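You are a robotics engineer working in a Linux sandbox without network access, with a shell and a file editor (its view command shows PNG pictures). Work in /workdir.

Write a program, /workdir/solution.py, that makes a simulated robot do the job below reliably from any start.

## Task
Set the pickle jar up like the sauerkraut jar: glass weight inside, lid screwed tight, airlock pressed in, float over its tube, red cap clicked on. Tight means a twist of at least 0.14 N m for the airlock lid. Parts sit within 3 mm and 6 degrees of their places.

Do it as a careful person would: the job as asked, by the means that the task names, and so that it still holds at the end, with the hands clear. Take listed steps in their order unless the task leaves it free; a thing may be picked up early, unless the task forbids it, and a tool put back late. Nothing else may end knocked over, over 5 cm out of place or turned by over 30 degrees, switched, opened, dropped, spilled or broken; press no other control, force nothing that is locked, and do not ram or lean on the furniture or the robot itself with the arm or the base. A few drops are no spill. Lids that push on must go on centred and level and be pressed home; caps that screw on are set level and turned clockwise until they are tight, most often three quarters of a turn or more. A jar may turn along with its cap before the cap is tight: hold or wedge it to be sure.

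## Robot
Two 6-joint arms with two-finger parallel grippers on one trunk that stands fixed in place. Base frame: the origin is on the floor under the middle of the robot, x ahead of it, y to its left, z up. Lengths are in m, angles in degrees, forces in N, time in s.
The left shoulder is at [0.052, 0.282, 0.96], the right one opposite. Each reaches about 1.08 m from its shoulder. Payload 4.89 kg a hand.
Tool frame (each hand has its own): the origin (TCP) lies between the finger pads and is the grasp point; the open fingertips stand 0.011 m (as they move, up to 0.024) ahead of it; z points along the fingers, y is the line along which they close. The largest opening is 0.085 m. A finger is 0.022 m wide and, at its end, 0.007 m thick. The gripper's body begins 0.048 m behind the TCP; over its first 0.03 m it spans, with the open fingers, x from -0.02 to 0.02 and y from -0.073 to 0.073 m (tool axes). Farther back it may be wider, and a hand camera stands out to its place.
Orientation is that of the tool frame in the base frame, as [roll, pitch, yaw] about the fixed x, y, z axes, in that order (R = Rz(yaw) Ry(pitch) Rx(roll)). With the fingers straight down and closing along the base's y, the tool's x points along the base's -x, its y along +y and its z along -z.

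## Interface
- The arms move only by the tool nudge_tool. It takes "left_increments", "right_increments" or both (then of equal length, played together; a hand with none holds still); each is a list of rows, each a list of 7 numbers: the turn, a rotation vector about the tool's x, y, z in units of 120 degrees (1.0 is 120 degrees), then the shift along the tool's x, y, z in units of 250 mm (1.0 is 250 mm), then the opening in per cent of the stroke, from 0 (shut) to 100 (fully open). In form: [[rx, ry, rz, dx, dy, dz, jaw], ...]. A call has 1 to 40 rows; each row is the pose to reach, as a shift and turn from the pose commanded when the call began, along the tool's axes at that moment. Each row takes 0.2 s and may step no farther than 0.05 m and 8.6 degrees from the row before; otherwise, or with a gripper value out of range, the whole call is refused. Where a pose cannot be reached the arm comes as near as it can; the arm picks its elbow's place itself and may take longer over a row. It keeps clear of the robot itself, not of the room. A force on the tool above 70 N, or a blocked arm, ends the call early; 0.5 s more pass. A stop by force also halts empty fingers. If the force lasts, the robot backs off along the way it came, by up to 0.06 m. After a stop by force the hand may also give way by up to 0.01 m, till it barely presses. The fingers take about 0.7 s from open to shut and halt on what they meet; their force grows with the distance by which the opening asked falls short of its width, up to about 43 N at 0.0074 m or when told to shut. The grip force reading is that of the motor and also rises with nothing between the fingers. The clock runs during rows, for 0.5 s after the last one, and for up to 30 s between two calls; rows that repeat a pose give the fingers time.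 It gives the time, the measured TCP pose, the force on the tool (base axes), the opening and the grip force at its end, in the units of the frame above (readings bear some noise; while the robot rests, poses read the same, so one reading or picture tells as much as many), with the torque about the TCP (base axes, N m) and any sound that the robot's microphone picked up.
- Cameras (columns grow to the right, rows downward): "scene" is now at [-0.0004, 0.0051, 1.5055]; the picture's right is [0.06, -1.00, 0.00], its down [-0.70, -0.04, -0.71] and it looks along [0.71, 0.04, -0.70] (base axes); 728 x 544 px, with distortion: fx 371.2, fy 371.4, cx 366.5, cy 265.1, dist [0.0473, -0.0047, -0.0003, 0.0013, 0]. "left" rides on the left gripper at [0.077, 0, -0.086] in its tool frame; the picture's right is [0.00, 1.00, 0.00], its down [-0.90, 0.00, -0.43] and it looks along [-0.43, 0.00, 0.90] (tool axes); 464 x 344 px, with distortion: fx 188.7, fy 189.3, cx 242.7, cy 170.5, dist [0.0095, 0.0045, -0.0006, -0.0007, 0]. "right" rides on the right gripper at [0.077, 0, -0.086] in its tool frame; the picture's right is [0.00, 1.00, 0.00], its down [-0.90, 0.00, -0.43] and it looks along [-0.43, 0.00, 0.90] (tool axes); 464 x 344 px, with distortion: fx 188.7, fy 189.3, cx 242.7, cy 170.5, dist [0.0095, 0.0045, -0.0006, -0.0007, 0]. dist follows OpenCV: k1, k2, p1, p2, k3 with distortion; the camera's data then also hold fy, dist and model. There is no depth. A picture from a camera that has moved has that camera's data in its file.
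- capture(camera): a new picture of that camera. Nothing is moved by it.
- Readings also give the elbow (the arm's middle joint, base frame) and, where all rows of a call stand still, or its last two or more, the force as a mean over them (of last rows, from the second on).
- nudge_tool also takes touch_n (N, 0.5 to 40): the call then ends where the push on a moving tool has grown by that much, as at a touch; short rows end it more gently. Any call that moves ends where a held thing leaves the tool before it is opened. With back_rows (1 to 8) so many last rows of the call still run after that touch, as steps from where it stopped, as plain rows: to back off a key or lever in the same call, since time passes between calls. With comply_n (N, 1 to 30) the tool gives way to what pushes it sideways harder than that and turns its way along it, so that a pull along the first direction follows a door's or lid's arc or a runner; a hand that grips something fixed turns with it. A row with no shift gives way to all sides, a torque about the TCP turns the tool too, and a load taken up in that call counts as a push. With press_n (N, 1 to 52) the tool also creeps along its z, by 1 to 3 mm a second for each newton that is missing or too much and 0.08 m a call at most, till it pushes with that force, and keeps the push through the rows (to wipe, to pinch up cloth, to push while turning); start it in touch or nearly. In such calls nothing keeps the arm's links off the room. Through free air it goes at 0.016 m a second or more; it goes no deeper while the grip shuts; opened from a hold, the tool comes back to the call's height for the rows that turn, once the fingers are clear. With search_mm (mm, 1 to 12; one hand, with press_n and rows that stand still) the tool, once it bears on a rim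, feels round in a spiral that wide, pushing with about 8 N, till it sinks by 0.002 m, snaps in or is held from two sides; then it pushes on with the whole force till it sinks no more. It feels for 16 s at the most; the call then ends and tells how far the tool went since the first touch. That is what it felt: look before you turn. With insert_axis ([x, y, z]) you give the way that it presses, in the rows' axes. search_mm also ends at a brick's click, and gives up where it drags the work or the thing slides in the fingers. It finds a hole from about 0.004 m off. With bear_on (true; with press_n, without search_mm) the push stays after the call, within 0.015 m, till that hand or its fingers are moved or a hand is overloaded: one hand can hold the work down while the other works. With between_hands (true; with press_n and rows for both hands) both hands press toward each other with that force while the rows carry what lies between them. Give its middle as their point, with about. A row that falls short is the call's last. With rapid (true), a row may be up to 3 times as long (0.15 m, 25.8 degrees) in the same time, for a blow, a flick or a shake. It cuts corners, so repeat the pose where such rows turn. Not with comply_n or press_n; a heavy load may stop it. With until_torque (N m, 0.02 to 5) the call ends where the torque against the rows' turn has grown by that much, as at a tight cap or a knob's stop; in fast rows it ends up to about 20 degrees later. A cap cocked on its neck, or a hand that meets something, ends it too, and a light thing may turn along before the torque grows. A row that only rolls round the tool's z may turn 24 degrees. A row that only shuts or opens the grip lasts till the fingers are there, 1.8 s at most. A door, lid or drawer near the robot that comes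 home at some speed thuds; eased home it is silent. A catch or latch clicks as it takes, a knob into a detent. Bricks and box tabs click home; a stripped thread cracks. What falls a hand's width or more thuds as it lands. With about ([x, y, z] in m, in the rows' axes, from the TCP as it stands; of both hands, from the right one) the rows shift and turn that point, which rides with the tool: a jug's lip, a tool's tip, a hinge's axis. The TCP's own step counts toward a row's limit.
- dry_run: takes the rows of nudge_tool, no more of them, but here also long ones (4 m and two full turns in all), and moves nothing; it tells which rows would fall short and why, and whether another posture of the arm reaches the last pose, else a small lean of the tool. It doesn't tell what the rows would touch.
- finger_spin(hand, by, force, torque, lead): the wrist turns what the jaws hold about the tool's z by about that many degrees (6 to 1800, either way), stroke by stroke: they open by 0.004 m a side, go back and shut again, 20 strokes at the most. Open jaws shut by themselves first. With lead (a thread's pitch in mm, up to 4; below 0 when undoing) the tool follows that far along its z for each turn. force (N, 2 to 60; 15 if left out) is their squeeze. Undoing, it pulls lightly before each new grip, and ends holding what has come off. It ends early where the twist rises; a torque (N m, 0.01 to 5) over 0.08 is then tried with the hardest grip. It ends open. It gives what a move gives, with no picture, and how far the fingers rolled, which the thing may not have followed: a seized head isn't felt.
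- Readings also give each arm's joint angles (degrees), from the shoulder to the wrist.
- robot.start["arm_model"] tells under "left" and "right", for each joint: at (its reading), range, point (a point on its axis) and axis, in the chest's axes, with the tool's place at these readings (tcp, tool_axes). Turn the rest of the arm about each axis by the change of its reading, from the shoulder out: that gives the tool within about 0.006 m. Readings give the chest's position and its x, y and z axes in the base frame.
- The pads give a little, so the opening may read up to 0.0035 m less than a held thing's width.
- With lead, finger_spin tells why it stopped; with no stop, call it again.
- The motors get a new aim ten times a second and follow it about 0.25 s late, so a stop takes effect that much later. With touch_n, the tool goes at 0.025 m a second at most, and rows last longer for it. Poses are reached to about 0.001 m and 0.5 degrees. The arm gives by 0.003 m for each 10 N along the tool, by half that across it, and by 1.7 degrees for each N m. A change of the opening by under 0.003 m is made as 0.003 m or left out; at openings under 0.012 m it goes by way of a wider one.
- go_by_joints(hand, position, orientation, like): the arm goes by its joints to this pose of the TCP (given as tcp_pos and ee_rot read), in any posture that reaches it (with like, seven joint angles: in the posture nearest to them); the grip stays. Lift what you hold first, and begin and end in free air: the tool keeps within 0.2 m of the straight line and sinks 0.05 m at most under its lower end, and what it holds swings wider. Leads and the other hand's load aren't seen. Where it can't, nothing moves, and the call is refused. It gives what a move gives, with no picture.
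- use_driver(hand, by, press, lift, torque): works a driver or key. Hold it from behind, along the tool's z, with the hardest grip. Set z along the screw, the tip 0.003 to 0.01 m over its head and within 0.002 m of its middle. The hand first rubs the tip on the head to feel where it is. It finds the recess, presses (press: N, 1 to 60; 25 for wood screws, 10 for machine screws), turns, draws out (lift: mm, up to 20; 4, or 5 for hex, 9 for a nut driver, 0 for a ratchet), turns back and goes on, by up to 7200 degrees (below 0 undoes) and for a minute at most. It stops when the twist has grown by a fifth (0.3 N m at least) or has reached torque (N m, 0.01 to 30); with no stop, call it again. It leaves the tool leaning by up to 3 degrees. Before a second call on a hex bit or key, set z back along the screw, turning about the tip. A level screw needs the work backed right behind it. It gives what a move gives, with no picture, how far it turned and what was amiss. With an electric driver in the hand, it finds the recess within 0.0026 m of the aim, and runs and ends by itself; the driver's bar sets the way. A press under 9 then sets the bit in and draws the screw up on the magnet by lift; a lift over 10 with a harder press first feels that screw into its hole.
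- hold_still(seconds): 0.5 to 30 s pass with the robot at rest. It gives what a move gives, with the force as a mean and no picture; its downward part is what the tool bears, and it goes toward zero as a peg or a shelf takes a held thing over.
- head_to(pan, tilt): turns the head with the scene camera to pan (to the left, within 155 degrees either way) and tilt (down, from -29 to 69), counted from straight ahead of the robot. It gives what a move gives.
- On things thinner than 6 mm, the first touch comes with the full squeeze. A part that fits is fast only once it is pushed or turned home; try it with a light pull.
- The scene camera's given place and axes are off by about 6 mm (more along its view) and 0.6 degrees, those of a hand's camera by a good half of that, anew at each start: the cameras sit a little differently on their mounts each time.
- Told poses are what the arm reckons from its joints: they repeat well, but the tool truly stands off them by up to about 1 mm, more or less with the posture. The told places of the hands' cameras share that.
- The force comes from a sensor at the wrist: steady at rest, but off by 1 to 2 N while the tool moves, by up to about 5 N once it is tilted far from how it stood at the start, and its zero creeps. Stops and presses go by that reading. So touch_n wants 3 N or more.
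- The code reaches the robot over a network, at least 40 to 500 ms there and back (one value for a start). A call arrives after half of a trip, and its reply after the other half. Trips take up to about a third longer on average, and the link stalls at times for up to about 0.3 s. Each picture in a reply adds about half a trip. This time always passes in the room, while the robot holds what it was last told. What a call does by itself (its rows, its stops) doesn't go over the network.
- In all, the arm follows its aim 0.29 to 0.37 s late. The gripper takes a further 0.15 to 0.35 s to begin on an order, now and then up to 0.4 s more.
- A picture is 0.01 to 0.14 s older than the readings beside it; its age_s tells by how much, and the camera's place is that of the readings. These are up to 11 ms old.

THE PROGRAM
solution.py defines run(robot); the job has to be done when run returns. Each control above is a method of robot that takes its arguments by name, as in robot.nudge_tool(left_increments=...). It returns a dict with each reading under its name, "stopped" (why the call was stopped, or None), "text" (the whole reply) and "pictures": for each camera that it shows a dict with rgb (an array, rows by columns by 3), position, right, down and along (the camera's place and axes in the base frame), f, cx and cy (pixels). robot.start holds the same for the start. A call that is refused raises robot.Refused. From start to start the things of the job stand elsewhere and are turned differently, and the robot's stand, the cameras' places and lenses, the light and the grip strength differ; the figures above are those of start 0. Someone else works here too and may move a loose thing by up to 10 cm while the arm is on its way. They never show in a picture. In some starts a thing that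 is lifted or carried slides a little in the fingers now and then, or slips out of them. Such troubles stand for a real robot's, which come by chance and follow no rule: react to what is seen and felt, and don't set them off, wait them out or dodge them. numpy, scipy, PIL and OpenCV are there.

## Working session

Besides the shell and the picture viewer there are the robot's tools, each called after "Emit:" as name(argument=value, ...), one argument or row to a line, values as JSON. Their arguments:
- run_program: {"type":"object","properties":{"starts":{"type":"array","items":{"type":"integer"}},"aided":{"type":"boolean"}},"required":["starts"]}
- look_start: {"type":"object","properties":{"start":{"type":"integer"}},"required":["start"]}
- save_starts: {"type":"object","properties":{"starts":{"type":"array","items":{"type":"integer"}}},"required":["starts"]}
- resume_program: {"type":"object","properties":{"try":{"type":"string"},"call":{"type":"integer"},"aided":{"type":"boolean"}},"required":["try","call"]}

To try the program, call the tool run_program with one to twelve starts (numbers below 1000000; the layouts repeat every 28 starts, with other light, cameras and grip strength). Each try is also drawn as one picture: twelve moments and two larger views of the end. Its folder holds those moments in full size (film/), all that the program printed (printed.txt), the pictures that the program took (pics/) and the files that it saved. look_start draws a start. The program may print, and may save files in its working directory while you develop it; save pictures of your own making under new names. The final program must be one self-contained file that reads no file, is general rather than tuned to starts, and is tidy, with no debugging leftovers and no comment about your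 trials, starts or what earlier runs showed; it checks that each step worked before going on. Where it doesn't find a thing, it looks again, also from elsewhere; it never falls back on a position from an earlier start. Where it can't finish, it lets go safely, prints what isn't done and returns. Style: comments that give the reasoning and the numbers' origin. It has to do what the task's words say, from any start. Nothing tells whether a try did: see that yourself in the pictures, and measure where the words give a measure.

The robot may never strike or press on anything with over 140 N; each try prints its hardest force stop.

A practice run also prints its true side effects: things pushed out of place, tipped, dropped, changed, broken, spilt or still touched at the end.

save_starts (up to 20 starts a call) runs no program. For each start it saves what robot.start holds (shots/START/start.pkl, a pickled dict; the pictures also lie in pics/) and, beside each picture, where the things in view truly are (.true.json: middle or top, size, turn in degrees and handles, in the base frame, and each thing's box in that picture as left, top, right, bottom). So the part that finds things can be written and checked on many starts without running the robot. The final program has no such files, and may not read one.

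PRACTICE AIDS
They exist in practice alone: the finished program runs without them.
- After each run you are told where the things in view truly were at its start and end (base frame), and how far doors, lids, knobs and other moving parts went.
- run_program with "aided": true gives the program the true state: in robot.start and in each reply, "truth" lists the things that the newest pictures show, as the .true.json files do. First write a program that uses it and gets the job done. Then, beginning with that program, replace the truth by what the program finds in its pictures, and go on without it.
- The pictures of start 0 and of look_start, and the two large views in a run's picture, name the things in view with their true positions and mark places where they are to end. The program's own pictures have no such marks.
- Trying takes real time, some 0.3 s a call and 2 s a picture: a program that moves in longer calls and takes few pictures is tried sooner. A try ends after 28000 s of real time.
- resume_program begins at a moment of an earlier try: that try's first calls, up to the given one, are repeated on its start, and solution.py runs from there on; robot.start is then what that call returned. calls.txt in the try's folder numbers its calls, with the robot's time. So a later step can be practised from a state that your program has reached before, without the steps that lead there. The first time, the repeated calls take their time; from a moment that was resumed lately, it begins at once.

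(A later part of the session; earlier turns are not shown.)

```bash
cd /workdir && ls && wc -l src/*.py && cat src/70_job.py
```

```text
__pycache__
dev
e0r.npy
kin0.py
m1.py
mont.py
out.txt
pics
runs
shots
solution.py
src
start0
summ.py
v
  187 src/10_geometry.py
  111 src/20_arm.py
  319 src/30_plan.py
  139 src/40_hand.py
   63 src/50_views.py
  210 src/55_fit.py
  228 src/60_find.py
  183 src/65_table.py
  312 src/70_job.py
 1752 total
# ---------------------------------------------------------------- the job

# How far off the jar's axis each part still goes into its seat, as measured by touch.
PLAY = {"weight": 0.0025, "lid": 0.0013, "airlock": 0.0012, "cap": 0.0005}


def probes(play):
    """Level offsets at which to try a seat, each the likeliest one if all before it have missed.

    The arm lands about 0.5 mm off its aim at random, so a miss only halves the chance of a place.
    """
    steps = play * np.arange(-9, 9.1, 0.25)
    spots = np.stack(np.meshgrid(steps, steps, [0.0]), -1).reshape(-1, 3)
    chance = np.exp(-norm(spots) / (1.5 * play))
    for _ in range(84):  # by then, the tries have covered 6 times the play all round
        aim = spots[np.argmax(chance)]
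        yield aim
        chance *= 1 - 0.5 * np.exp(-0.5 * (norm(spots - aim) / play) ** 2)


class Job(Table):
    """The steps of the work. Each may be called again after a Trouble, and goes on from where things are."""

    # ---- taking and laying down

    def fetch(self, kind):
        """Takes a part so that it can be seated, after laying it down elsewhere if need be. Gives the hand."""
        for needed in ("jar", kind):
            if needed not in self.things:
                raise Trouble(f"the {needed} can't be found")
        for _ in range(8):
            part = self.things[kind]
            grip = best_grip(part, self.things["jar"], self.free_spots(part), self.around(kind))
            hand = self.turn_to(grip.side)
            hand.opening = grip.opening
            hand.travel(grip.p + LOOK_HEIGHT * UP, grip.R, self.around()[grip.side])
            if self.has_moved(hand, kind):
                continue
            if not self.close_on(hand, self.things[kind], *grip.onto(self.things[kind]), grip.width, LOOK_HEIGHT):
                self.look_at(hand, kind)
                continue
            del self.things[kind]
            hand.line(hand.p + 0.03 * UP, step=0.008)
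            if not grip.stopover:
                return hand
            self.lay_down(hand, *grip.stopover)
            self.look_at(hand, kind)
        raise Trouble(f"the {kind} can't be caught")

    def close_on(self, hand, part, p, R, width, height):
        """Goes down from a height over a part and grips it. Comes back up empty if it isn't there."""
        opening = hand.opening
        hand.travel(p + height * UP, R, self.around()[hand.side])
        if not hand.lower(p + 0.002 * UP, R):
            hand.settle(p, R)
            hand.jaws(0)
            if abs(hand.gap - width) < 0.003:
                hand.held, hand.width, hand.source = part.seen_from(hand.p, hand.R), hand.gap, (hand.p, hand.R)
                hand.held.origin[1] -= hand.held.middle[1]  # the fingers centre it between them
                return True
            hand.jaws(opening)
        self.note("missed", part.kind, hand.p - p)
        hand.line(p + height * UP, R)
        return False

    def lay_down(self, hand, p, R):
        """Sets the held part on the table at a tool pose."""
        kind = hand.held.kind
        hand.travel(p + 0.03 * UP, R, self.around()[hand.side])
        if not hand.lower(p - 0.012 * UP, R):
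            raise Trouble(f"the {kind} did not meet the table")
        self.things[kind] = resting(hand.part)
        hand.let_go()

    def free_hands(self):
        """Puts back what a hand still carries, lets go of what rests already, and parks the hands."""
        for hand in self.hands.values():
            if not hand.holds:
                hand.held = None
            elif hand.held.kind in self.things:
                hand.relieve()
                hand.let_go()
            else:
                self.lay_down(hand, *hand.source)
        for hand in self.hands.values():
            self.park(hand)

    # ---- seating

    def bring(self, hand):
        """Brings the held part close over its rim on the jar. Gives the tool's pose for each height of the part."""
        kind = hand.held.kind
        for _ in range(5):
            around = self.around()[hand.side]
            costs = seat_costs(hand.held, hand.side, self.things["jar"], around)
            if np.isinf(costs.min()):
                raise Trouble(f"the {kind} can't reach the jar as it is held")
            heading = HEADINGS[np.argmin(costs)]

            def pose(level, offset=0.0):
                return seat_pose(hand.held, self.things["jar"].origin + level * UP + offset, heading)

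            hand.travel(*pose(RIMS[kind] + HOVER), around)
            if not self.has_moved(hand, "jar"):
                hand.travel(*pose(RIMS[kind] + HOVER), self.around()[hand.side])
                hand.tare()
                if hand.lower(*pose(RIMS[kind] + 0.004)):
                    hand.line(*pose(RIMS[kind] + HOVER))
                    continue
                return pose
        raise Trouble(f"the {kind} won't line up with the jar")

    def sink(self, hand):
        """Lowers the held part into its seat; where it lands on the rim, it tries close by.

        Lifting between the tries, rather than rubbing, keeps the jar from being dragged along.
        """
        kind = hand.held.kind
        for count, offset in enumerate(probes(PLAY[kind])):
            if count % 12 == 0:  # the part may have slid, or the jar have been moved
                pose = self.bring(hand)
            hand.settle(*pose(RIMS[kind] + 0.003, offset))
            touched = hand.lower(*pose(RESTS[kind] - 0.010, offset))
            level = hand.part.origin[2] - TABLE
            self.note("probe", kind, offset, level)
            if level < (RIMS[kind] + RESTS[kind]) / 2:
                if not touched or level > RESTS[kind] + 0.009:
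                    raise Trouble(f"the {kind} does not rest in its seat")
                return self.seat(kind)
        raise Trouble(f"the {kind} finds no way in")

    def confirm(self, hand, kind):
        """Looks whether a part that was let go is in its seat."""
        self.look_at(hand, "jar", lambda view: shows([view], self.in_seat(kind)))

    def put_weight(self):
        if "weight" not in self.seated:
            hand = self.fetch("weight")
            self.sink(hand)
            hand.let_go()
            self.confirm(hand, "weight")

    def put_lid(self):
        if "lid" not in self.seated:
            hand = self.fetch("lid")
            self.sink(hand)
            self.things["lid"].origin[2] = hand.part.origin[2]
            hand.let_go(0.04)
            self.confirm(hand, "lid")
        self.screw_lid()

    def grip_lid(self):
        """Takes the lid on the jar by its rim. Gives the hand and how far it can turn from there."""
        for _ in range(5):
            side, tilt, first, last = best_stroke(self.things["lid"], self.around())
            hand = self.turn_to(side)
            hand.opening = FULLY_OPEN
            p, R = upright_grips(self.things["lid"], tilt, first)
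            hand.travel(p + 0.04 * UP, R, self.around()[side])
            if self.has_moved(hand, "jar"):
                continue
            hand.tare()
            lid = self.things["lid"]
            if self.close_on(hand, lid, *upright_grips(lid, tilt, first), HOLDS["lid"][0], 0.04):
                return hand, first - last
        raise Trouble("the lid on the jar can't be caught")

    def screw_lid(self):
        """Turns the lid clockwise, stroke by stroke, until it resists with well over 0.14 N m.

        The thread runs with 0.04 N m and gets tight after about a turn and a quarter. Bearing
        down with 12 N wedges the jar on the table against about 0.3 N m; beyond that it turns
        along, which spares the thread. The twist is read at rest after each piece of a stroke,
        as a stop by torque would take it off before it could be read.
        """
        turned_by, push, twists = 0.0, 12.0, [0.0]
        while turned_by < 900:
            hand, sweep = self.grip_lid()
            centre, tight = hand.part.origin, False
            while sweep > 5 and not tight:
                angles = np.arange(5.0, min(sweep, 60 if turned_by < 350 else 20) + 1, 5.0)
                turns = spin(-angles[:, None] * UP)
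                hand.follow(centre + turns @ (hand.p - centre), turns @ hand.R,
                            press_n=push, insert_axis=(-UP @ hand.R).tolist())
                turned_by, sweep = turned_by + angles[-1], sweep - angles[-1]
                twists.append(hand.twist(centre))
                tight = twists[-1] > 0.22 or min(twists[-2:]) > 0.18  # the reading is good to 0.03 N m
                if min(twists[-2:]) > 0.10:  # the jar turns along too soon: wedge it harder
                    push = min(push + 4, 24)
                self.note("turn", turned_by, twists[-1], hand.push, hand.part.origin[2] - TABLE)
            hand.relieve()
            for thing in self.group("jar"):  # the jar has followed the fingers
                thing.origin[:2] = hand.part.origin[:2]
            self.things["lid"].origin[2] = max(TABLE + SEATS["lid"], hand.part.origin[2])
            hand.let_go(0.04)
            if tight:
                return
        raise Trouble("the lid does not get tight")

    def press_pose(self, kind, opening):
        """The hand and tool pose that set the fingertips best on a seated part's top."""
        top, options = self.things[kind].origin + self.things[kind].length * UP, []
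        for side, around in self.around().items():
            others, stack = split_stack(self.things["jar"], around)
            parked = norm(self.hands[side].p - PARK * MIRROR[side]) < 0.01
            for tilt in (0, 12, -12, 24, -24):
                R = attitude(HEADINGS, tilt)
                p = top - R @ [PAD * np.sign(tilt), 0, fingertip(opening)]  # the tips' lowest edge
                costs = pose_costs(side, p, R, opening, others, (-0.003, 0.03), stack) + abs(tilt) / 20 + 0.5 * parked
                options.append((costs.min(), side, p[np.argmin(costs)], R[np.argmin(costs)]))
        cost, side, p, R = min(options, key=lambda option: option[0])
        if np.isinf(cost):
            raise Trouble(f"there is no room to press the {kind} home")
        return self.turn_to(side), p, R

    def press_home(self, kind, opening):
        """Presses on a part's top with the fingertips; push fits take 45 N at the most."""
        for _ in range(5):
            hand, p, R = self.press_pose(kind, opening)
            hand.opening, p = opening, p - self.things["jar"].origin
            hand.travel(self.things["jar"].origin + p + 0.03 * UP, R, self.around()[hand.side])
            if not self.has_moved(hand, "jar"):
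                break
        else:
            raise Trouble("the jar keeps moving")
        p = self.things["jar"].origin + p
        hand.travel(p + 0.03 * UP, R, self.around()[hand.side])
        hand.tare()
        touched = hand.lower(p - 0.010 * UP, R) and -0.006 < hand.p[2] - p[2] < 0.010
        reached = hand.press(48) if touched else 0.0
        home = abs(hand.p[2] - p[2]) < 0.003
        self.note("pressed", kind, touched, reached, hand.snapped, hand.p[2] - p[2])
        hand.line(p + 0.03 * UP)
        if not touched:
            self.unseat(kind)
        if not (touched and (hand.snapped or (reached > 48 and home))):
            raise Trouble(f"the {kind} does not go home")
        return hand

    def click_in(self, kind, force, opening):
        """Seats a push fit and presses it: as held with up to force, and then with the fingertips if need be."""
        if kind not in self.seated:
            hand = self.fetch(kind)
            self.sink(hand)
            self.note("press", hand.press(force), hand.snapped)
            snapped = hand.snapped
            if kind == "airlock" and not snapped and self.doubtful != kind:
                # Its stem rests as low beside the lid's boss as in it, so it is first taken anew.
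                self.unseat(kind)
                raise Trouble("the airlock does not snap in")
            hand.let_go(0.04)
            if snapped:
                return
        hand = self.press_home(kind, opening)
        if not hand.snapped:  # it may have been home before
            self.confirm(hand, kind)

    def put_airlock(self):
        self.click_in("airlock", 45, 0.026)  # so opened, the tips stand on its rim

    def put_float(self):
        if "float" not in self.seated:
            hand = self.fetch("float")
            pose = self.bring(hand)
            hand.settle(*pose(RIMS["float"] + 0.003))
            if hand.lower(*pose(FLOAT_DROP)):
                if hand.part.origin[2] - TABLE < RIMS["float"] - 0.01:  # its closed end has met the tube
                    self.lay_down(hand, *hand.source)
                    self.things["float"] = end_for_end(self.things["float"])
                raise Trouble("the float does not pass over the tube")
            # Nothing is felt when all is well, so only a look can show that the jar has been moved.
            last = self.things["jar"].origin
            if self.find_again(hand.look(), "jar") and norm(self.things["jar"].origin - last) > 0.01:
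                raise Trouble("the jar is no longer under the float")
            self.seat("float")
            hand.let_go(0.04)
            self.confirm(hand, "float")

    def put_cap(self):
        self.click_in("cap", 14, 0.0)  # the pads slide on the cap from about 28 N

    def carry_out(self, kind, step):
        """Tries a step up to eight times, each time after freeing the hands and a new survey."""
        for attempt in range(8):
            try:
                if attempt:
                    self.free_hands()
                    self.doubtful = kind
                if attempt or not self.things:
                    self.survey()
                step()
                self.doubtful = None
                return True
            except (Trouble, self.robot.Refused) as trouble:
                print(f"Setting the {kind}: {trouble}.")
        return False


def run(robot):
    job = Job(robot)
    steps = [("weight", job.put_weight, "glass weight inside"), ("lid", job.put_lid, "lid screwed tight"),
             ("airlock", job.put_airlock, "airlock pressed in"), ("float", job.put_float, "float over its tube"),
             ("cap", job.put_cap, "red cap clicked on")]
    while steps and job.carry_out(*steps[0][:2]):
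        del steps[0]
    for _ in range(2):
        try:
            job.free_hands()
            break
        except (Trouble, robot.Refused) as trouble:
            print(f"Clearing the hands: {trouble}.")
    print("Not done: " + ", ".join(words for _, _, words in steps) + "." if steps else "The pickle jar is set up.")
```

```bash
cd /workdir && cat src/40_hand.py src/20_arm.py
```

```text
# ---------------------------------------------------------------- the hands

class Hand:
    """One arm: its latest readings, the part it holds (in the tool frame) and its basic moves."""

    def __init__(self, robot, side):
        self.robot, self.side = robot, side
        self.held, self.width, self.source = None, 0.0, None  # source: the tool pose where it was taken
        self.snapped = False
        self.read(robot.start)
        self.opening = min(self.gap, FULLY_OPEN)
        self.unloaded = self.force, self.torque
        self.told_mount, self.mount = (camera_of(robot.start["pictures"][side]).seen_from(self.p, self.R) for _ in range(2))
        self.calibration = mount_guess(self)

    def read(self, reply):
        self.p = np.array(reply[self.side + "_tcp_pos"])
        self.R = Rotation.from_euler("xyz", reply[self.side + "_ee_rot"], degrees=True).as_matrix()
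        self.force = np.array(reply[self.side + "_wrist_force"])
        self.torque = np.array(reply[self.side + "_wrist_torque"])
        self.gap = reply[self.side + "_finger_gap"]

    @property
    def part(self):
        """The held part in the base frame."""
        return self.held.carried(self.p, self.R)

    @property
    def holds(self):
        return self.held is not None and self.gap > self.width - 0.005

    @property
    def push(self):
        """The force with which the tool bears down, since tare."""
        return self.force[2] - self.unloaded[0][2]

    def twist(self, centre):
        """The torque against a clockwise turn about the vertical through centre, since tare."""
        force, torque = self.force - self.unloaded[0], self.torque - self.unloaded[1]
        return (torque + np.cross(self.p - centre, force))[2]

    def tare(self):
        """Takes the wrist's zero, which changes with the tool's tilt and with time."""
        self.wait()
        self.unloaded = self.force, self.torque

    def follow(self, places, axes, **options):
        """Plays tool poses as rows. Tells whether a stop asked for in options ended them."""
        places, axes = np.array(places), np.array(axes)
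        while len(places):
            turns = Rotation.from_matrix(self.R.T @ axes[:40]).as_rotvec(degrees=True)
            # A rotation vector wraps round at 180 degrees, so such a turn takes two calls.
            count = np.argmax(np.append(norm(turns) > 170, True))
            rows = np.column_stack([turns[:count] / 120, (places[:count] - self.p) @ self.R / 0.25,
                                    np.full(count, 100 * self.opening / FULLY_OPEN)])
            reply = self.robot.nudge_tool(**{self.side + "_increments": rows.tolist()}, **options)
            self.read(reply)
            self.snapped |= bool(re.search(r"heard:.*(snap|click)", reply["text"]))
            stop = reply["stopped"] or ""
            if "left the tool" in stop:  # said, too, of a part that the fingertips only pressed on
                self.read(self.robot.hold_still(seconds=1))
                stop, count = "", np.argmin(norm(places[:count] - self.p))
            if self.held and not self.holds:
                raise Trouble(f"the {self.held.kind} left the fingers")
            if "asked" in stop:
                return True
            if stop or "out of reach" in reply["text"]:
                raise Trouble(stop or f"the {self.side} arm fell short")
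            places, axes = places[count:], axes[count:]
        return False

    def line(self, p, R=None, step=0.015, **options):
        """Goes straight to a pose close by, in rows of at most step."""
        turn = np.zeros(3) if R is None else Rotation.from_matrix(R @ self.R.T).as_rotvec(degrees=True)
        count = max(1, math.ceil(max(norm(p - self.p) / step, norm(turn) / 5)))
        t = np.arange(1, count + 1)[:, None] / count
        return self.follow(self.p + t * (p - self.p), spin(t * turn) @ self.R, **options)

    def settle(self, p, R):
        """Goes to a pose close by and takes out most of what the arm misses it by."""
        for _ in range(3):
            self.line(p, R)
            if norm(p - self.p) < 0.0004 and abs(R - self.R).max() < 0.005:
                break

    def wait(self, rows=3):
        """Stands still, which also gives the force as a mean."""
        self.follow([self.p] * rows, [self.R] * rows)

    def look(self):
        self.wait()
        return View(self, self.robot.capture(camera=self.side)["pictures"][self.side])

    def jaws(self, opening):
        self.opening = opening
        self.wait()

    def travel(self, p, R, things):
        """Goes a long way round things, more slowly with a part in the fingers."""
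        if not self.held and abs(self.gap - self.opening) > 0.003:
            self.wait()  # for the fingers
        if norm(p - self.p) < 0.008 and abs(R - self.R).max() < 0.1:
            return self.settle(p, R)
        for corner in route(self.side, (self.p, self.R), (p, R), self.gap, things, self.held):
            self.follow(*leg(self.side, (self.p, self.R), corner, 0.025 if self.held else 0.045))

    def lower(self, p, R):
        """Goes down to a pose until it touches something; 4 N is clear of the reading's error."""
        return self.line(p, R, step=0.003, touch_n=4)

    def press(self, most):
        """Bears down harder and harder until a snap is heard, the force is reached or the tool sinks on.

        The arm's give turns each 4 mm asked for into about 7 N, and a part that slides in the
        fingers can't run away under such steps.
        """
        self.snapped, start = False, self.p[2]
        for _ in range(14):
            if self.snapped or self.push > most or start - self.p[2] > 0.005:
                break
            self.follow([self.p - 0.004 * UP] * 3, [self.R] * 3)
        reached = self.push
        self.relieve()
        return reached

    def relieve(self):
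        """Takes the push off, so that the tool won't jump when the fingers open."""
        for _ in range(8):
            if self.push < 2.5:
                break
            self.follow([self.p + 0.00045 * self.push * UP] * 3, [self.R] * 3)

    def let_go(self, rise=LOOK_HEIGHT):
        """Opens a little wider than the part and goes straight up."""
        self.held = None
        self.jaws(min(self.width + RELEASE, FULLY_OPEN))
        self.line(self.p + rise * UP)


# ---------------------------------------------------------------- the arms' model

# From robot.start["arm_model"], for the right arm; the left one is its mirror image.
ARM_BASE = np.array([0.06, -0.42, 0.96])
UPPER_ARM, FOREARM, WRIST_LINK, TOOL_LENGTH = 0.425, 0.392, 0.100, 0.242
SHOULDER_OFFSET, FOREARM_OFFSET, WRIST_OFFSET = 0.138, 0.007, 0.134  # beside the arm's plane
# Joint ranges to plan in: a few degrees or more inside the true ones, and clear of the stretched
# wrist, where small moves of the tool take large moves of the joints.
JOINT_LOW = np.array([-40.0, -60.0, 5.0, -20.0, 20.0, -171.0])
JOINT_HIGH = np.array([80.0, 108.0, 150.0, 230.0, 160.0, 171.0])
MIRROR = {"right": np.ones(3), "left": np.array([1.0, -1.0, 1.0])}
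FULLY_OPEN = 0.085
PAD = 0.011  # half the width of a finger pad


def joints_for(side, p, R):
    """Joint angles (elbow up, as at the start) for tool poses; NaN where there are none."""
    m = MIRROR[side]
    x, z = R[..., 0] * m, R[..., 2] * m
    wrist = p * m - TOOL_LENGTH * z - ARM_BASE
    with np.errstate(invalid="ignore"):
        pan = np.arctan2(wrist[..., 1], wrist[..., 0]) - np.arcsin(WRIST_OFFSET / norm(wrist[..., :2]))
        ahead = np.stack([np.cos(pan), np.sin(pan), 0 * pan], -1)
        pitch = np.arctan2(-dot(z, ahead), -z[..., 2])
        link = np.cos(pitch)[..., None] * ahead - np.sin(pitch)[..., None] * UP
        reach = wrist - WRIST_LINK * link
        out, rise = dot(reach, ahead), reach[..., 2]
        elbow = np.arccos((out**2 + rise**2 - UPPER_ARM**2 - FOREARM**2) / (2 * UPPER_ARM * FOREARM))
        lift = np.arctan2(out, rise) - np.arctan2(FOREARM * np.sin(elbow), UPPER_ARM + FOREARM * np.cos(elbow))
        swing = np.arccos(dot(z, np.cross(UP, ahead)))
        roll = np.arctan2(dot(np.cross(x, link), z), -dot(link, x))
    return np.degrees(np.stack(np.broadcast_arrays(pan, lift, elbow, lift + elbow - pitch, swing, roll), -1))


def in_range(q):
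    return np.all((q >= JOINT_LOW) & (q <= JOINT_HIGH), axis=-1)


def reach_to(points):
    """The level distance from points to the base of the nearer arm; about 1.06 m is the most."""
    return np.min([norm((points - ARM_BASE * mirror)[..., :2]) for mirror in MIRROR.values()], axis=0)


def arm_pose(side, q):
    """Tool place, tool axes and the corners of the arm's links for joint angles."""
    pan, lift, elbow, bend, swing, roll = np.moveaxis(np.radians(q)[..., None], -2, 0)
    ahead = np.concatenate([np.cos(pan), np.sin(pan), 0 * pan], -1)
    beside = np.cross(UP, ahead)
    pitch = lift + elbow - bend
    link = np.cos(pitch) * ahead - np.sin(pitch) * UP
    z = np.cos(swing) * beside + np.sin(swing) * np.cross(beside, link)
    x = -np.cos(roll) * link - np.sin(roll) * np.cross(z, link)
    upper = UPPER_ARM * (np.sin(lift) * ahead + np.cos(lift) * UP)
    lower = upper + FOREARM * (np.sin(lift + elbow) * ahead + np.cos(lift + elbow) * UP)
    wrist = lower + WRIST_OFFSET * beside
    corners = [SHOULDER_OFFSET * beside, upper + SHOULDER_OFFSET * beside, upper + FOREARM_OFFSET * beside,
               lower + FOREARM_OFFSET * beside, wrist, wrist + WRIST_LINK * link]
    m = MIRROR[side]
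    corners = (np.stack(corners, -2) + ARM_BASE) * m
    x, z = x * m, z * m
    return corners[..., -1, :] + TOOL_LENGTH * z, np.stack([x, np.cross(z, x), z], -1), corners


def arm_spheres(side, q):
    """Spheres (x, y, z, radius) round the links; the joint housings reach past the corners."""
    corners = arm_pose(side, q)[2]
    spheres = []
    for link, radius, shares in ((0, 0.062, np.linspace(0.2, 1, 7)), (1, 0.066, (-0.1, 0.5, 1.0)),
                                 (2, 0.046, np.linspace(0.1, 0.9, 8)), (3, 0.046, (-0.12, 0.15, 0.5)),
                                 (4, 0.046, (-0.2, 0.15, 0.5))):
        a, b = corners[..., link, None, :], corners[..., link + 1, None, :]
        centres = a + np.array(shares)[:, None] * (b - a)
        spheres.append(np.concatenate([centres, np.full(centres.shape[:-1] + (1,), radius)], -1))
    return np.concatenate(spheres, -2)


def fingertip(gap):
    """How far the fingertips stand ahead of the TCP: they swing on links 57.5 mm long."""
    return math.sqrt(0.0575**2 - (gap / 2 - 0.0055) ** 2) - 0.033


def pad_spheres(gap):
    """Points on the two finger pads in the tool frame, as spheres without size."""
    return np.array([(x, side * (gap / 2 + y), fingertip(gap) - z, 0.0) for side in (-1, 1)
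                     for x in np.linspace(-PAD, PAD, 5) for y in (0.0, 0.008) for z in (0.0, 0.012, 0.028)])


def hand_spheres(gap):
    """Spheres round the rest of the hand in the tool frame: knuckles, body, plug and camera."""
    half, tip = gap / 2, fingertip(gap)
    knuckle = [(0.007, half + 0.012, tip - 0.040, 0.008), (0.007, half + 0.024, tip - 0.051, 0.009),
               (0.006, half / 2 + 0.041, tip - 0.072, 0.010), (0.006, 0.060, -0.080, 0.012),
               (0.013, half / 2 + 0.011, tip / 2 - 0.062, 0.007)]
    spheres = [(i * x, j * y, z, r) for x, y, z, r in knuckle for i in (-1, 1) for j in (-1, 1)]
    spheres += [(0, 0, z, 0.044) for z in (-0.100, -0.130, -0.160, -0.190, -0.225, -0.260)]
    return np.array(spheres + [(0.083, 0, -0.098, 0.022), (0.056, 0, -0.113, 0.014), (-0.044, 0, -0.102, 0.022)])


def placed(spheres, p, R):
    """Spheres of the tool frame in the base frame, for each tool pose."""
    centres = p[..., None, :] + spheres[:, :3] @ np.swapaxes(R, -1, -2)
    return np.concatenate([centres, np.broadcast_to(spheres[:, 3:], centres.shape[:-1] + (1,))], -1)


def room_for(spheres, things, floor=TABLE):
    """The least distance from each set of spheres to the things and to the table top."""
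    centres, radii = spheres[..., :3], spheres[..., 3]
    gaps = [centres[..., 2] - floor] + [thing.distance(centres) for thing in things]
    return np.min(np.min(gaps, axis=0) - radii, axis=-1)
```

```bash
cd /workdir && cat src/10_geometry.py src/65_table.py
```

```text
"""Sets the pickle jar up like the sauerkraut jar: weight, lid, airlock, float, cap.

Every part is a solid of revolution of known size. The hand cameras find the parts by
colour and place them by fitting their outlines; a small planner picks hand, grip and way
from a model of the arms and of all that stands on the table. Lengths are in m, angles in
degrees, forces in N; places are in the robot's base frame unless a comment says otherwise.
"""
import heapq
import math
import re

import cv2
import numpy as np
from scipy.spatial.transform import Rotation

UP = np.array([0.0, 0.0, 1.0])
TABLE = 0.74  # height of the table top


class Trouble(Exception):
    """A step did not work; it may be tried again after a new look."""


# ---------------------------------------------------------------- geometry

def norm(v):
    return np.linalg.norm(v, axis=-1)


def unit(v):
    return v / np.maximum(norm(v), 1e-12)[..., None]


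def dot(a, b):
    return np.sum(a * b, axis=-1)


def ramp(values, none, full):
    """0 up to none, 1 from full on, and evenly rising between."""
    return np.clip((values - none) / (full - none), 0, 1)


def spin(vector):
    """The rotation about a vector by its length in degrees."""
    return Rotation.from_rotvec(vector, degrees=True).as_matrix()


def angle_between(a, b):
    return math.degrees(math.acos(np.clip(dot(a, b), -1, 1)))


def attitude(yaw, tilt):
    """Tool axes whose fingers close level and lean from straight down towards the heading yaw.

    With a positive tilt the hand's camera hangs below the gripper, with a negative one above.
    """
    yaw, tilt = np.broadcast_arrays(np.radians(yaw), np.radians(tilt))
    y = np.stack([-np.sin(yaw), np.cos(yaw), 0 * yaw], -1)
    z = np.stack([np.sin(tilt) * np.cos(yaw), np.sin(tilt) * np.sin(yaw), -np.cos(tilt)], -1)
    return np.stack([np.cross(y, z), y, z], -1)


def frame(axis, x=(1.0, 0.0, 0.0)):
    """Axes whose z is the given axis and whose x lies as near to the given x as it can."""
    y = unit(np.cross(axis, x))
    return np.stack([np.cross(y, axis), y, axis], -1)


# ---------------------------------------------------------------- the things

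# Outer shapes as stacked cylinders (radius, from, to) along each thing's axis, measured in
# close pictures of the parts. The lid's wings count as a cylinder as wide as they reach.
SHAPES = {
    "jar": [(0.041, 0.0, 0.110), (0.034, 0.110, 0.126)],
    "weight": [(0.027, 0.0, 0.010), (0.009, 0.010, 0.028)],
    "lid": [(0.037, 0.0, 0.018), (0.029, 0.018, 0.033)],
    "airlock": [(0.0175, 0.017, 0.086), (0.005, 0.0, 0.017)],
    "float": [(0.0115, 0.0, 0.047)],
    "cap": [(0.0205, 0.0, 0.012)],
    "sauerkraut": [(0.041, 0.0, 0.146), (0.0205, 0.146, 0.217)],
    "closed jar": [(0.041, 0.0, 0.112), (0.037, 0.112, 0.130)],
    "moved jar": [(0.141, -0.25, 0.0)],  # where the jar may have been moved to, under its top
    "idle hand": [(0.11, -0.02, 0.40)],  # round the other gripper, its camera and its wrist
}
JAR_MOUTH = 0.030  # inner radius of the jar's neck
STEM = 0.009  # width of the airlock's stem
BLOCK = np.array([0.070, 0.070, 0.028])  # the drying block
# The leaflet's stand: half depth and half width of its base plate, and the top edge (x, z) of
# the board that leans over the plate from its +x side.
STAND_DEPTH, STAND_WIDTH, STAND_TOP = 0.0965, 0.21, (-0.06, 0.265)

# Height of each part's lower end over the table once it is in its place, as on the
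# sauerkraut jar; the weight lies on the pickles.
SEATS = {"weight": 0.094, "lid": 0.112, "airlock": 0.129, "float": 0.149, "cap": 0.205}


class Thing:
    """A thing with the middle of its lower end at origin; the z of its axes is its own up."""

    def __init__(self, kind, origin, axes=np.eye(3)):
        self.kind, self.origin, self.axes = kind, np.array(origin, float), np.array(axes, float)

    @property
    def axis(self):
        return self.axes[:, 2]

    @property
    def lying(self):
        return abs(self.axis[2]) < 0.5

    @property
    def inverted(self):
        return self.axis[2] < -0.5

    @property
    def heading(self):
        """Where its top points while it lies on its side."""
        return math.degrees(math.atan2(self.axis[1], self.axis[0]))

    @property
    def length(self):
        return max(top for _, _, top in SHAPES[self.kind]) if self.kind in SHAPES else 0.0

    @property
    def middle(self):
        return self.origin + self.axis * self.length / 2

    @property
    def waist(self):
        """The middle of its widest piece."""
        _, low, high = SHAPES[self.kind][0]
        return self.origin + self.axis * (low + high) / 2

    def on_table(self, turn=np.eye(3)):
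        """The thing turned about its waist, and then set as low as the table lets it."""
        thing = Thing(self.kind, self.waist + turn @ (self.origin - self.waist), turn @ self.axes)
        thing.origin[2] += TABLE - min(thing.origin[2] + z * thing.axis[2] - radius * norm(thing.axis[:2])
                                       for radius, *ends in SHAPES[self.kind] for z in ends)
        return thing

    def moved(self, spot, turn=0.0):
        """The thing turned about the vertical and with its middle over another spot (x, y)."""
        R = spin(turn * UP)
        return Thing(self.kind, [*spot[:2], self.middle[2]] + R @ (self.origin - self.middle), R @ self.axes)

    def carried(self, p, R):
        """The thing in the base frame, if it is given in the frame of a tool at p, R."""
        return Thing(self.kind, p + R @ self.origin, R @ self.axes)

    def seen_from(self, p, R):
        """The thing in the frame of a tool at p, R."""
        return Thing(self.kind, R.T @ (self.origin - p), R.T @ self.axes)

    def distance(self, points):
        """How far points are outside the thing; never more than they truly are."""
        x, y, z = np.moveaxis((points - self.origin) @ self.axes, -1, 0)
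        if self.kind == "block":
            return outside(abs(x) - BLOCK[0] / 2, abs(y) - BLOCK[1] / 2, z - BLOCK[2])
        if self.kind == "stand":
            top_x, top_z = STAND_TOP
            slopes = []
            for side in (-1, 1):
                run = STAND_DEPTH - side * top_x
                slopes.append(((side * x - STAND_DEPTH) * top_z + z * run) / math.hypot(top_z, run))
            return outside(np.maximum(np.maximum(*slopes), z - top_z), abs(y) - STAND_WIDTH)
        r = np.hypot(x, y)
        solid = np.min([outside(r - radius, np.maximum(low - z, z - high))
                        for radius, low, high in SHAPES[self.kind]], axis=0)
        if self.kind == "jar":  # open down to the pickles
            return np.maximum(solid, np.minimum(JAR_MOUTH - r, z - SEATS["weight"]))
        return solid

    def spheres(self):
        """Points on the thing's rims, as spheres (x, y, z, radius) without size."""
        t = np.radians(np.arange(0, 360, 30))
        rims = [np.stack([radius * np.cos(t), radius * np.sin(t), z + 0 * t], -1)
                for radius, low, high in SHAPES[self.kind] for z in (low, high)]
        points = self.origin + np.concatenate(rims) @ self.axes.T
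        return np.concatenate([points, np.zeros((len(points), 1))], -1)


def outside(*excesses):
    """Signed distance to a box-like body, from how far a point exceeds each pair of its faces."""
    return (np.sqrt(sum(np.maximum(e, 0) ** 2 for e in excesses))
            + np.minimum(np.max(excesses, axis=0), 0))


# ---------------------------------------------------------------- keeping track of the table

PARK = np.array([0.42, -0.42, 1.12])  # of the right hand: out of the other's way
# Where the right hand looks from in a survey: x, y, yaw, tilt and opening. Between them, these
# views and their mirror images see behind the jars and the stand; the different openings show
# the fingers at different places, which ties the camera's mount down.
SURVEY = [(0.54, -0.17, 0, 12, 0.085), (0.72, -0.20, 0, 26, 0.03), (0.84, -0.16, 70, 10, 0.06)]
SURVEY_MIDDLE = 0.08  # the y of the mirror between them
SURVEY_HEIGHT = 1.11  # 0.1 m over the tallest thing, the leaflet's stand


class Table:
    """What stands where, and the looks that keep this up to date."""

    def __init__(self, robot):
        self.robot = robot
        self.hands = {side: Hand(robot, side) for side in MIRROR}
        self.things = {}
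        self.seated = []  # the parts that are on the jar
        self.doubtful = None  # the part that may have slipped into its seat or out of it
        self.corners = self.sure_corners = None  # of the table top
        self.surveys = 0

    def around(self, *but):
        """For each hand, the things in its way."""
        things = [thing for kind, thing in self.things.items() if kind not in but]
        return {side: things + [Thing("idle hand", PARK * MIRROR[other])]
                for side, other in (("left", "right"), ("right", "left"))}

    def group(self, kind):
        """A thing as last seen, with all that sits on it."""
        return [self.things[part] for part in [kind, *(self.seated if kind == "jar" else ())] if part in self.things]

    def in_seat(self, kind):
        return Thing(kind, self.things["jar"].origin + SEATS[kind] * UP)

    def seat(self, kind):
        """Notes that a part is on the jar. The weight is then hidden and in nobody's way."""
        self.unseat(kind)
        self.seated.append(kind)
        if kind != "weight":
            self.things[kind] = self.in_seat(kind)

    def unseat(self, kind):
        """Forgets where a part is."""
        self.seated = [part for part in self.seated if part != kind]
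        self.things.pop(kind, None)

    def park(self, hand):
        if norm(hand.p - PARK * MIRROR[hand.side]) > 0.01:
            hand.travel(PARK * MIRROR[hand.side], attitude(0, 0), list(self.things.values()))

    def turn_to(self, side):
        """One hand works at a time; the other is parked."""
        self.park(self.hands["left" if side == "right" else "right"])
        return self.hands[side]

    def likely(self, chart, kind):
        """How likely a thing is to be at each spot: on the table, and the parts within reach and near the jar."""
        weights = ramp(within(self.corners, chart.spots), -0.05, -0.02)
        if kind in SEATS:
            weights = weights * ramp(reach_to(chart.spots), 1.25, 1.05)
            if "jar" in self.things:
                weights = weights * ramp(chart.away(self.things["jar"].origin), 0.7, 0.35)
        return weights

    def survey(self):
        """Looks over the table with both hands and finds everything; what is missed is sought from other places."""
        views = []
        for _ in range(2):
            shift = np.array([(0.0, 0.0), (-0.06, 0.07), (-0.03, -0.07)][self.surveys % 3])
            self.surveys += 1
            for side, mirror in MIRROR.items():
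                hand = self.turn_to(side)
                for x, y, yaw, tilt, hand.opening in SURVEY:
                    p = np.array([x + shift[0], y + shift[1], SURVEY_HEIGHT]) * mirror + [0, SURVEY_MIDDLE, 0]
                    hand.travel(p, attitude(mirror[1] * yaw, tilt), self.around()[side])
                    views.append(hand.look())
            if self.find_all(views):
                return

    def find_all(self, views):
        """Finds the things from the large to the small, as those hide these. Tells whether all were there."""
        mounts = [hand.calibration for hand in self.hands.values()]
        fit(views, mounts)
        chart = Map(views, (0.8, 0.2), 0.6, 0.004)  # all that the arms reach
        self.corners, self.sure_corners = chart.table()
        groups, complete = [], True
        for kind in FINDING_ORDER:
            if kind in self.seated and kind != self.doubtful:
                continue
            found = []
            if kind in self.seated and not shows(views, self.in_seat(kind)):
                self.unseat(kind)
            if kind not in self.seated:
                found = chart.locate(kind, self.group(kind), sum(groups, []), self.likely(chart, kind))
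                self.note("survey", kind, found and chart.merit)
            if found:
                self.things.update({thing.kind: thing for thing in found})
                groups.append(found)
            elif kind == self.doubtful and "jar" in self.things and shows(views, self.in_seat(kind)):
                self.seat(kind)
            else:
                complete = False
                if kind in SEATS:
                    self.things.pop(kind, None)
        # Things seen from several sides tell the rest about how the cameras sit.
        fit(views, mounts + [table_guess(group, 0.002) for group in groups])
        return complete

    def overlook(self, hand, kind):
        """Looks at a thing from well over it, so that it stands against the table."""
        spot, base = self.things[kind].middle, ARM_BASE * MIRROR[hand.side]
        outward = unit((spot - base) * [1, 1, 0])
        R = attitude(math.degrees(math.atan2(outward[1], outward[0])), 12)
        places = [np.append((spot - back * outward)[:2], SURVEY_HEIGHT - 0.05) for back in (0.06, 0.12, 0.18, 0.24)]
        p = next((p for p in places if in_range(joints_for(hand.side, p, R))), places[-1])
        hand.travel(p, R, self.around()[hand.side])
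        return hand.look()

    def look_at(self, hand, kind, also=lambda view: True):
        """Finds a thing anew in a view that passes a further test: from where the hand is, else from over it."""
        for look in (hand.look, lambda: self.overlook(hand, kind)):
            view = look()
            if self.find_again(view, kind) and also(view):
                return
        raise Trouble(f"the {kind} is not seen as it should be")

    def has_moved(self, hand, kind):
        """Looks at a thing, and tells whether it is so far from its last place that plans must be made anew."""
        last = self.things[kind]
        self.look_at(hand, kind)
        return norm(self.things[kind].origin - last.origin) > 0.006 or angle_between(self.things[kind].axis, last.axis) > 6

    def find_again(self, view, kind):
        """Seeks a thing within 0.14 m of its last place: someone may have moved it by 0.1 m."""
        last, hand = self.group(kind), view.hand
        others = [thing for thing in self.things.values() if thing not in last]
        if hand.held:
            self.check_grip(view)
            others.append(hand.part)
        chart = Map([view], last[0].middle, 0.14, 0.002)
        found = chart.locate(kind, last, others, self.likely(chart, kind))
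        self.things.update({thing.kind: thing for thing in found})
        self.note("look", kind, found and chart.merit)
        return bool(found)

    def check_grip(self, view):
        """Corrects the held part's place in the fingers, by much only where the picture shows a slide.

        Lid and cap show wide, sharp rims. The outlines of weight and float fit nearly as well some
        mm off, so a slide has to fit much better to be believed. The clear airlock can't be placed.
        """
        held = view.hand.held
        if held.kind == "airlock":
            return
        steps = 0.007 * np.arange(-2, 3)  # a fit reaches about 5 mm this close to the camera
        stayed = grip_guess(Thing(held.kind, held.origin, held.axes), 0.0004)
        slides = [grip_guess(Thing(held.kind, held.origin + [x, 0, z], held.axes), 0.003) for x in steps for z in steps]
        for guess in (stayed, *slides):
            fit([view], [guess])
        slid = max(slides, key=lambda guess: guess.support * (guess.seen > 0.6 * stayed.seen))
        better = slid.support > stayed.support + (0.04 if held.kind in ("lid", "cap") else 0.15)
        view.hand.held = (slid if better else stayed).things[0]
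        self.note("grip", held.kind, stayed.support, slid.support, slid.things[0].middle - held.middle)

    def free_spots(self, thing):
        """Up to four spots to lay a part down: with room round them, close by and well within reach."""
        steps = np.arange(-0.3, 0.31, 0.02)
        spots = self.things["jar"].origin + np.stack(np.meshgrid(steps, steps, [0.017]), -1).reshape(-1, 3)
        spots = spots[within(self.sure_corners, spots) > 0.08]
        clear = np.min([other.distance(spots) for other in self.things.values() if other.kind != thing.kind], axis=0)
        rank = -3 * np.minimum(clear, 0.11) + 0.5 * norm(spots - thing.middle) + 3 * np.maximum(spots[:, 0] - 0.8, 0)
        chosen = []
        for i in np.argsort(rank):
            if clear[i] > 0.06 and all(norm(spots[i] - spot) > 0.08 for spot in chosen):
                chosen.append(spots[i])
        return chosen[:4]

    def note(self, *a):
        pass
```

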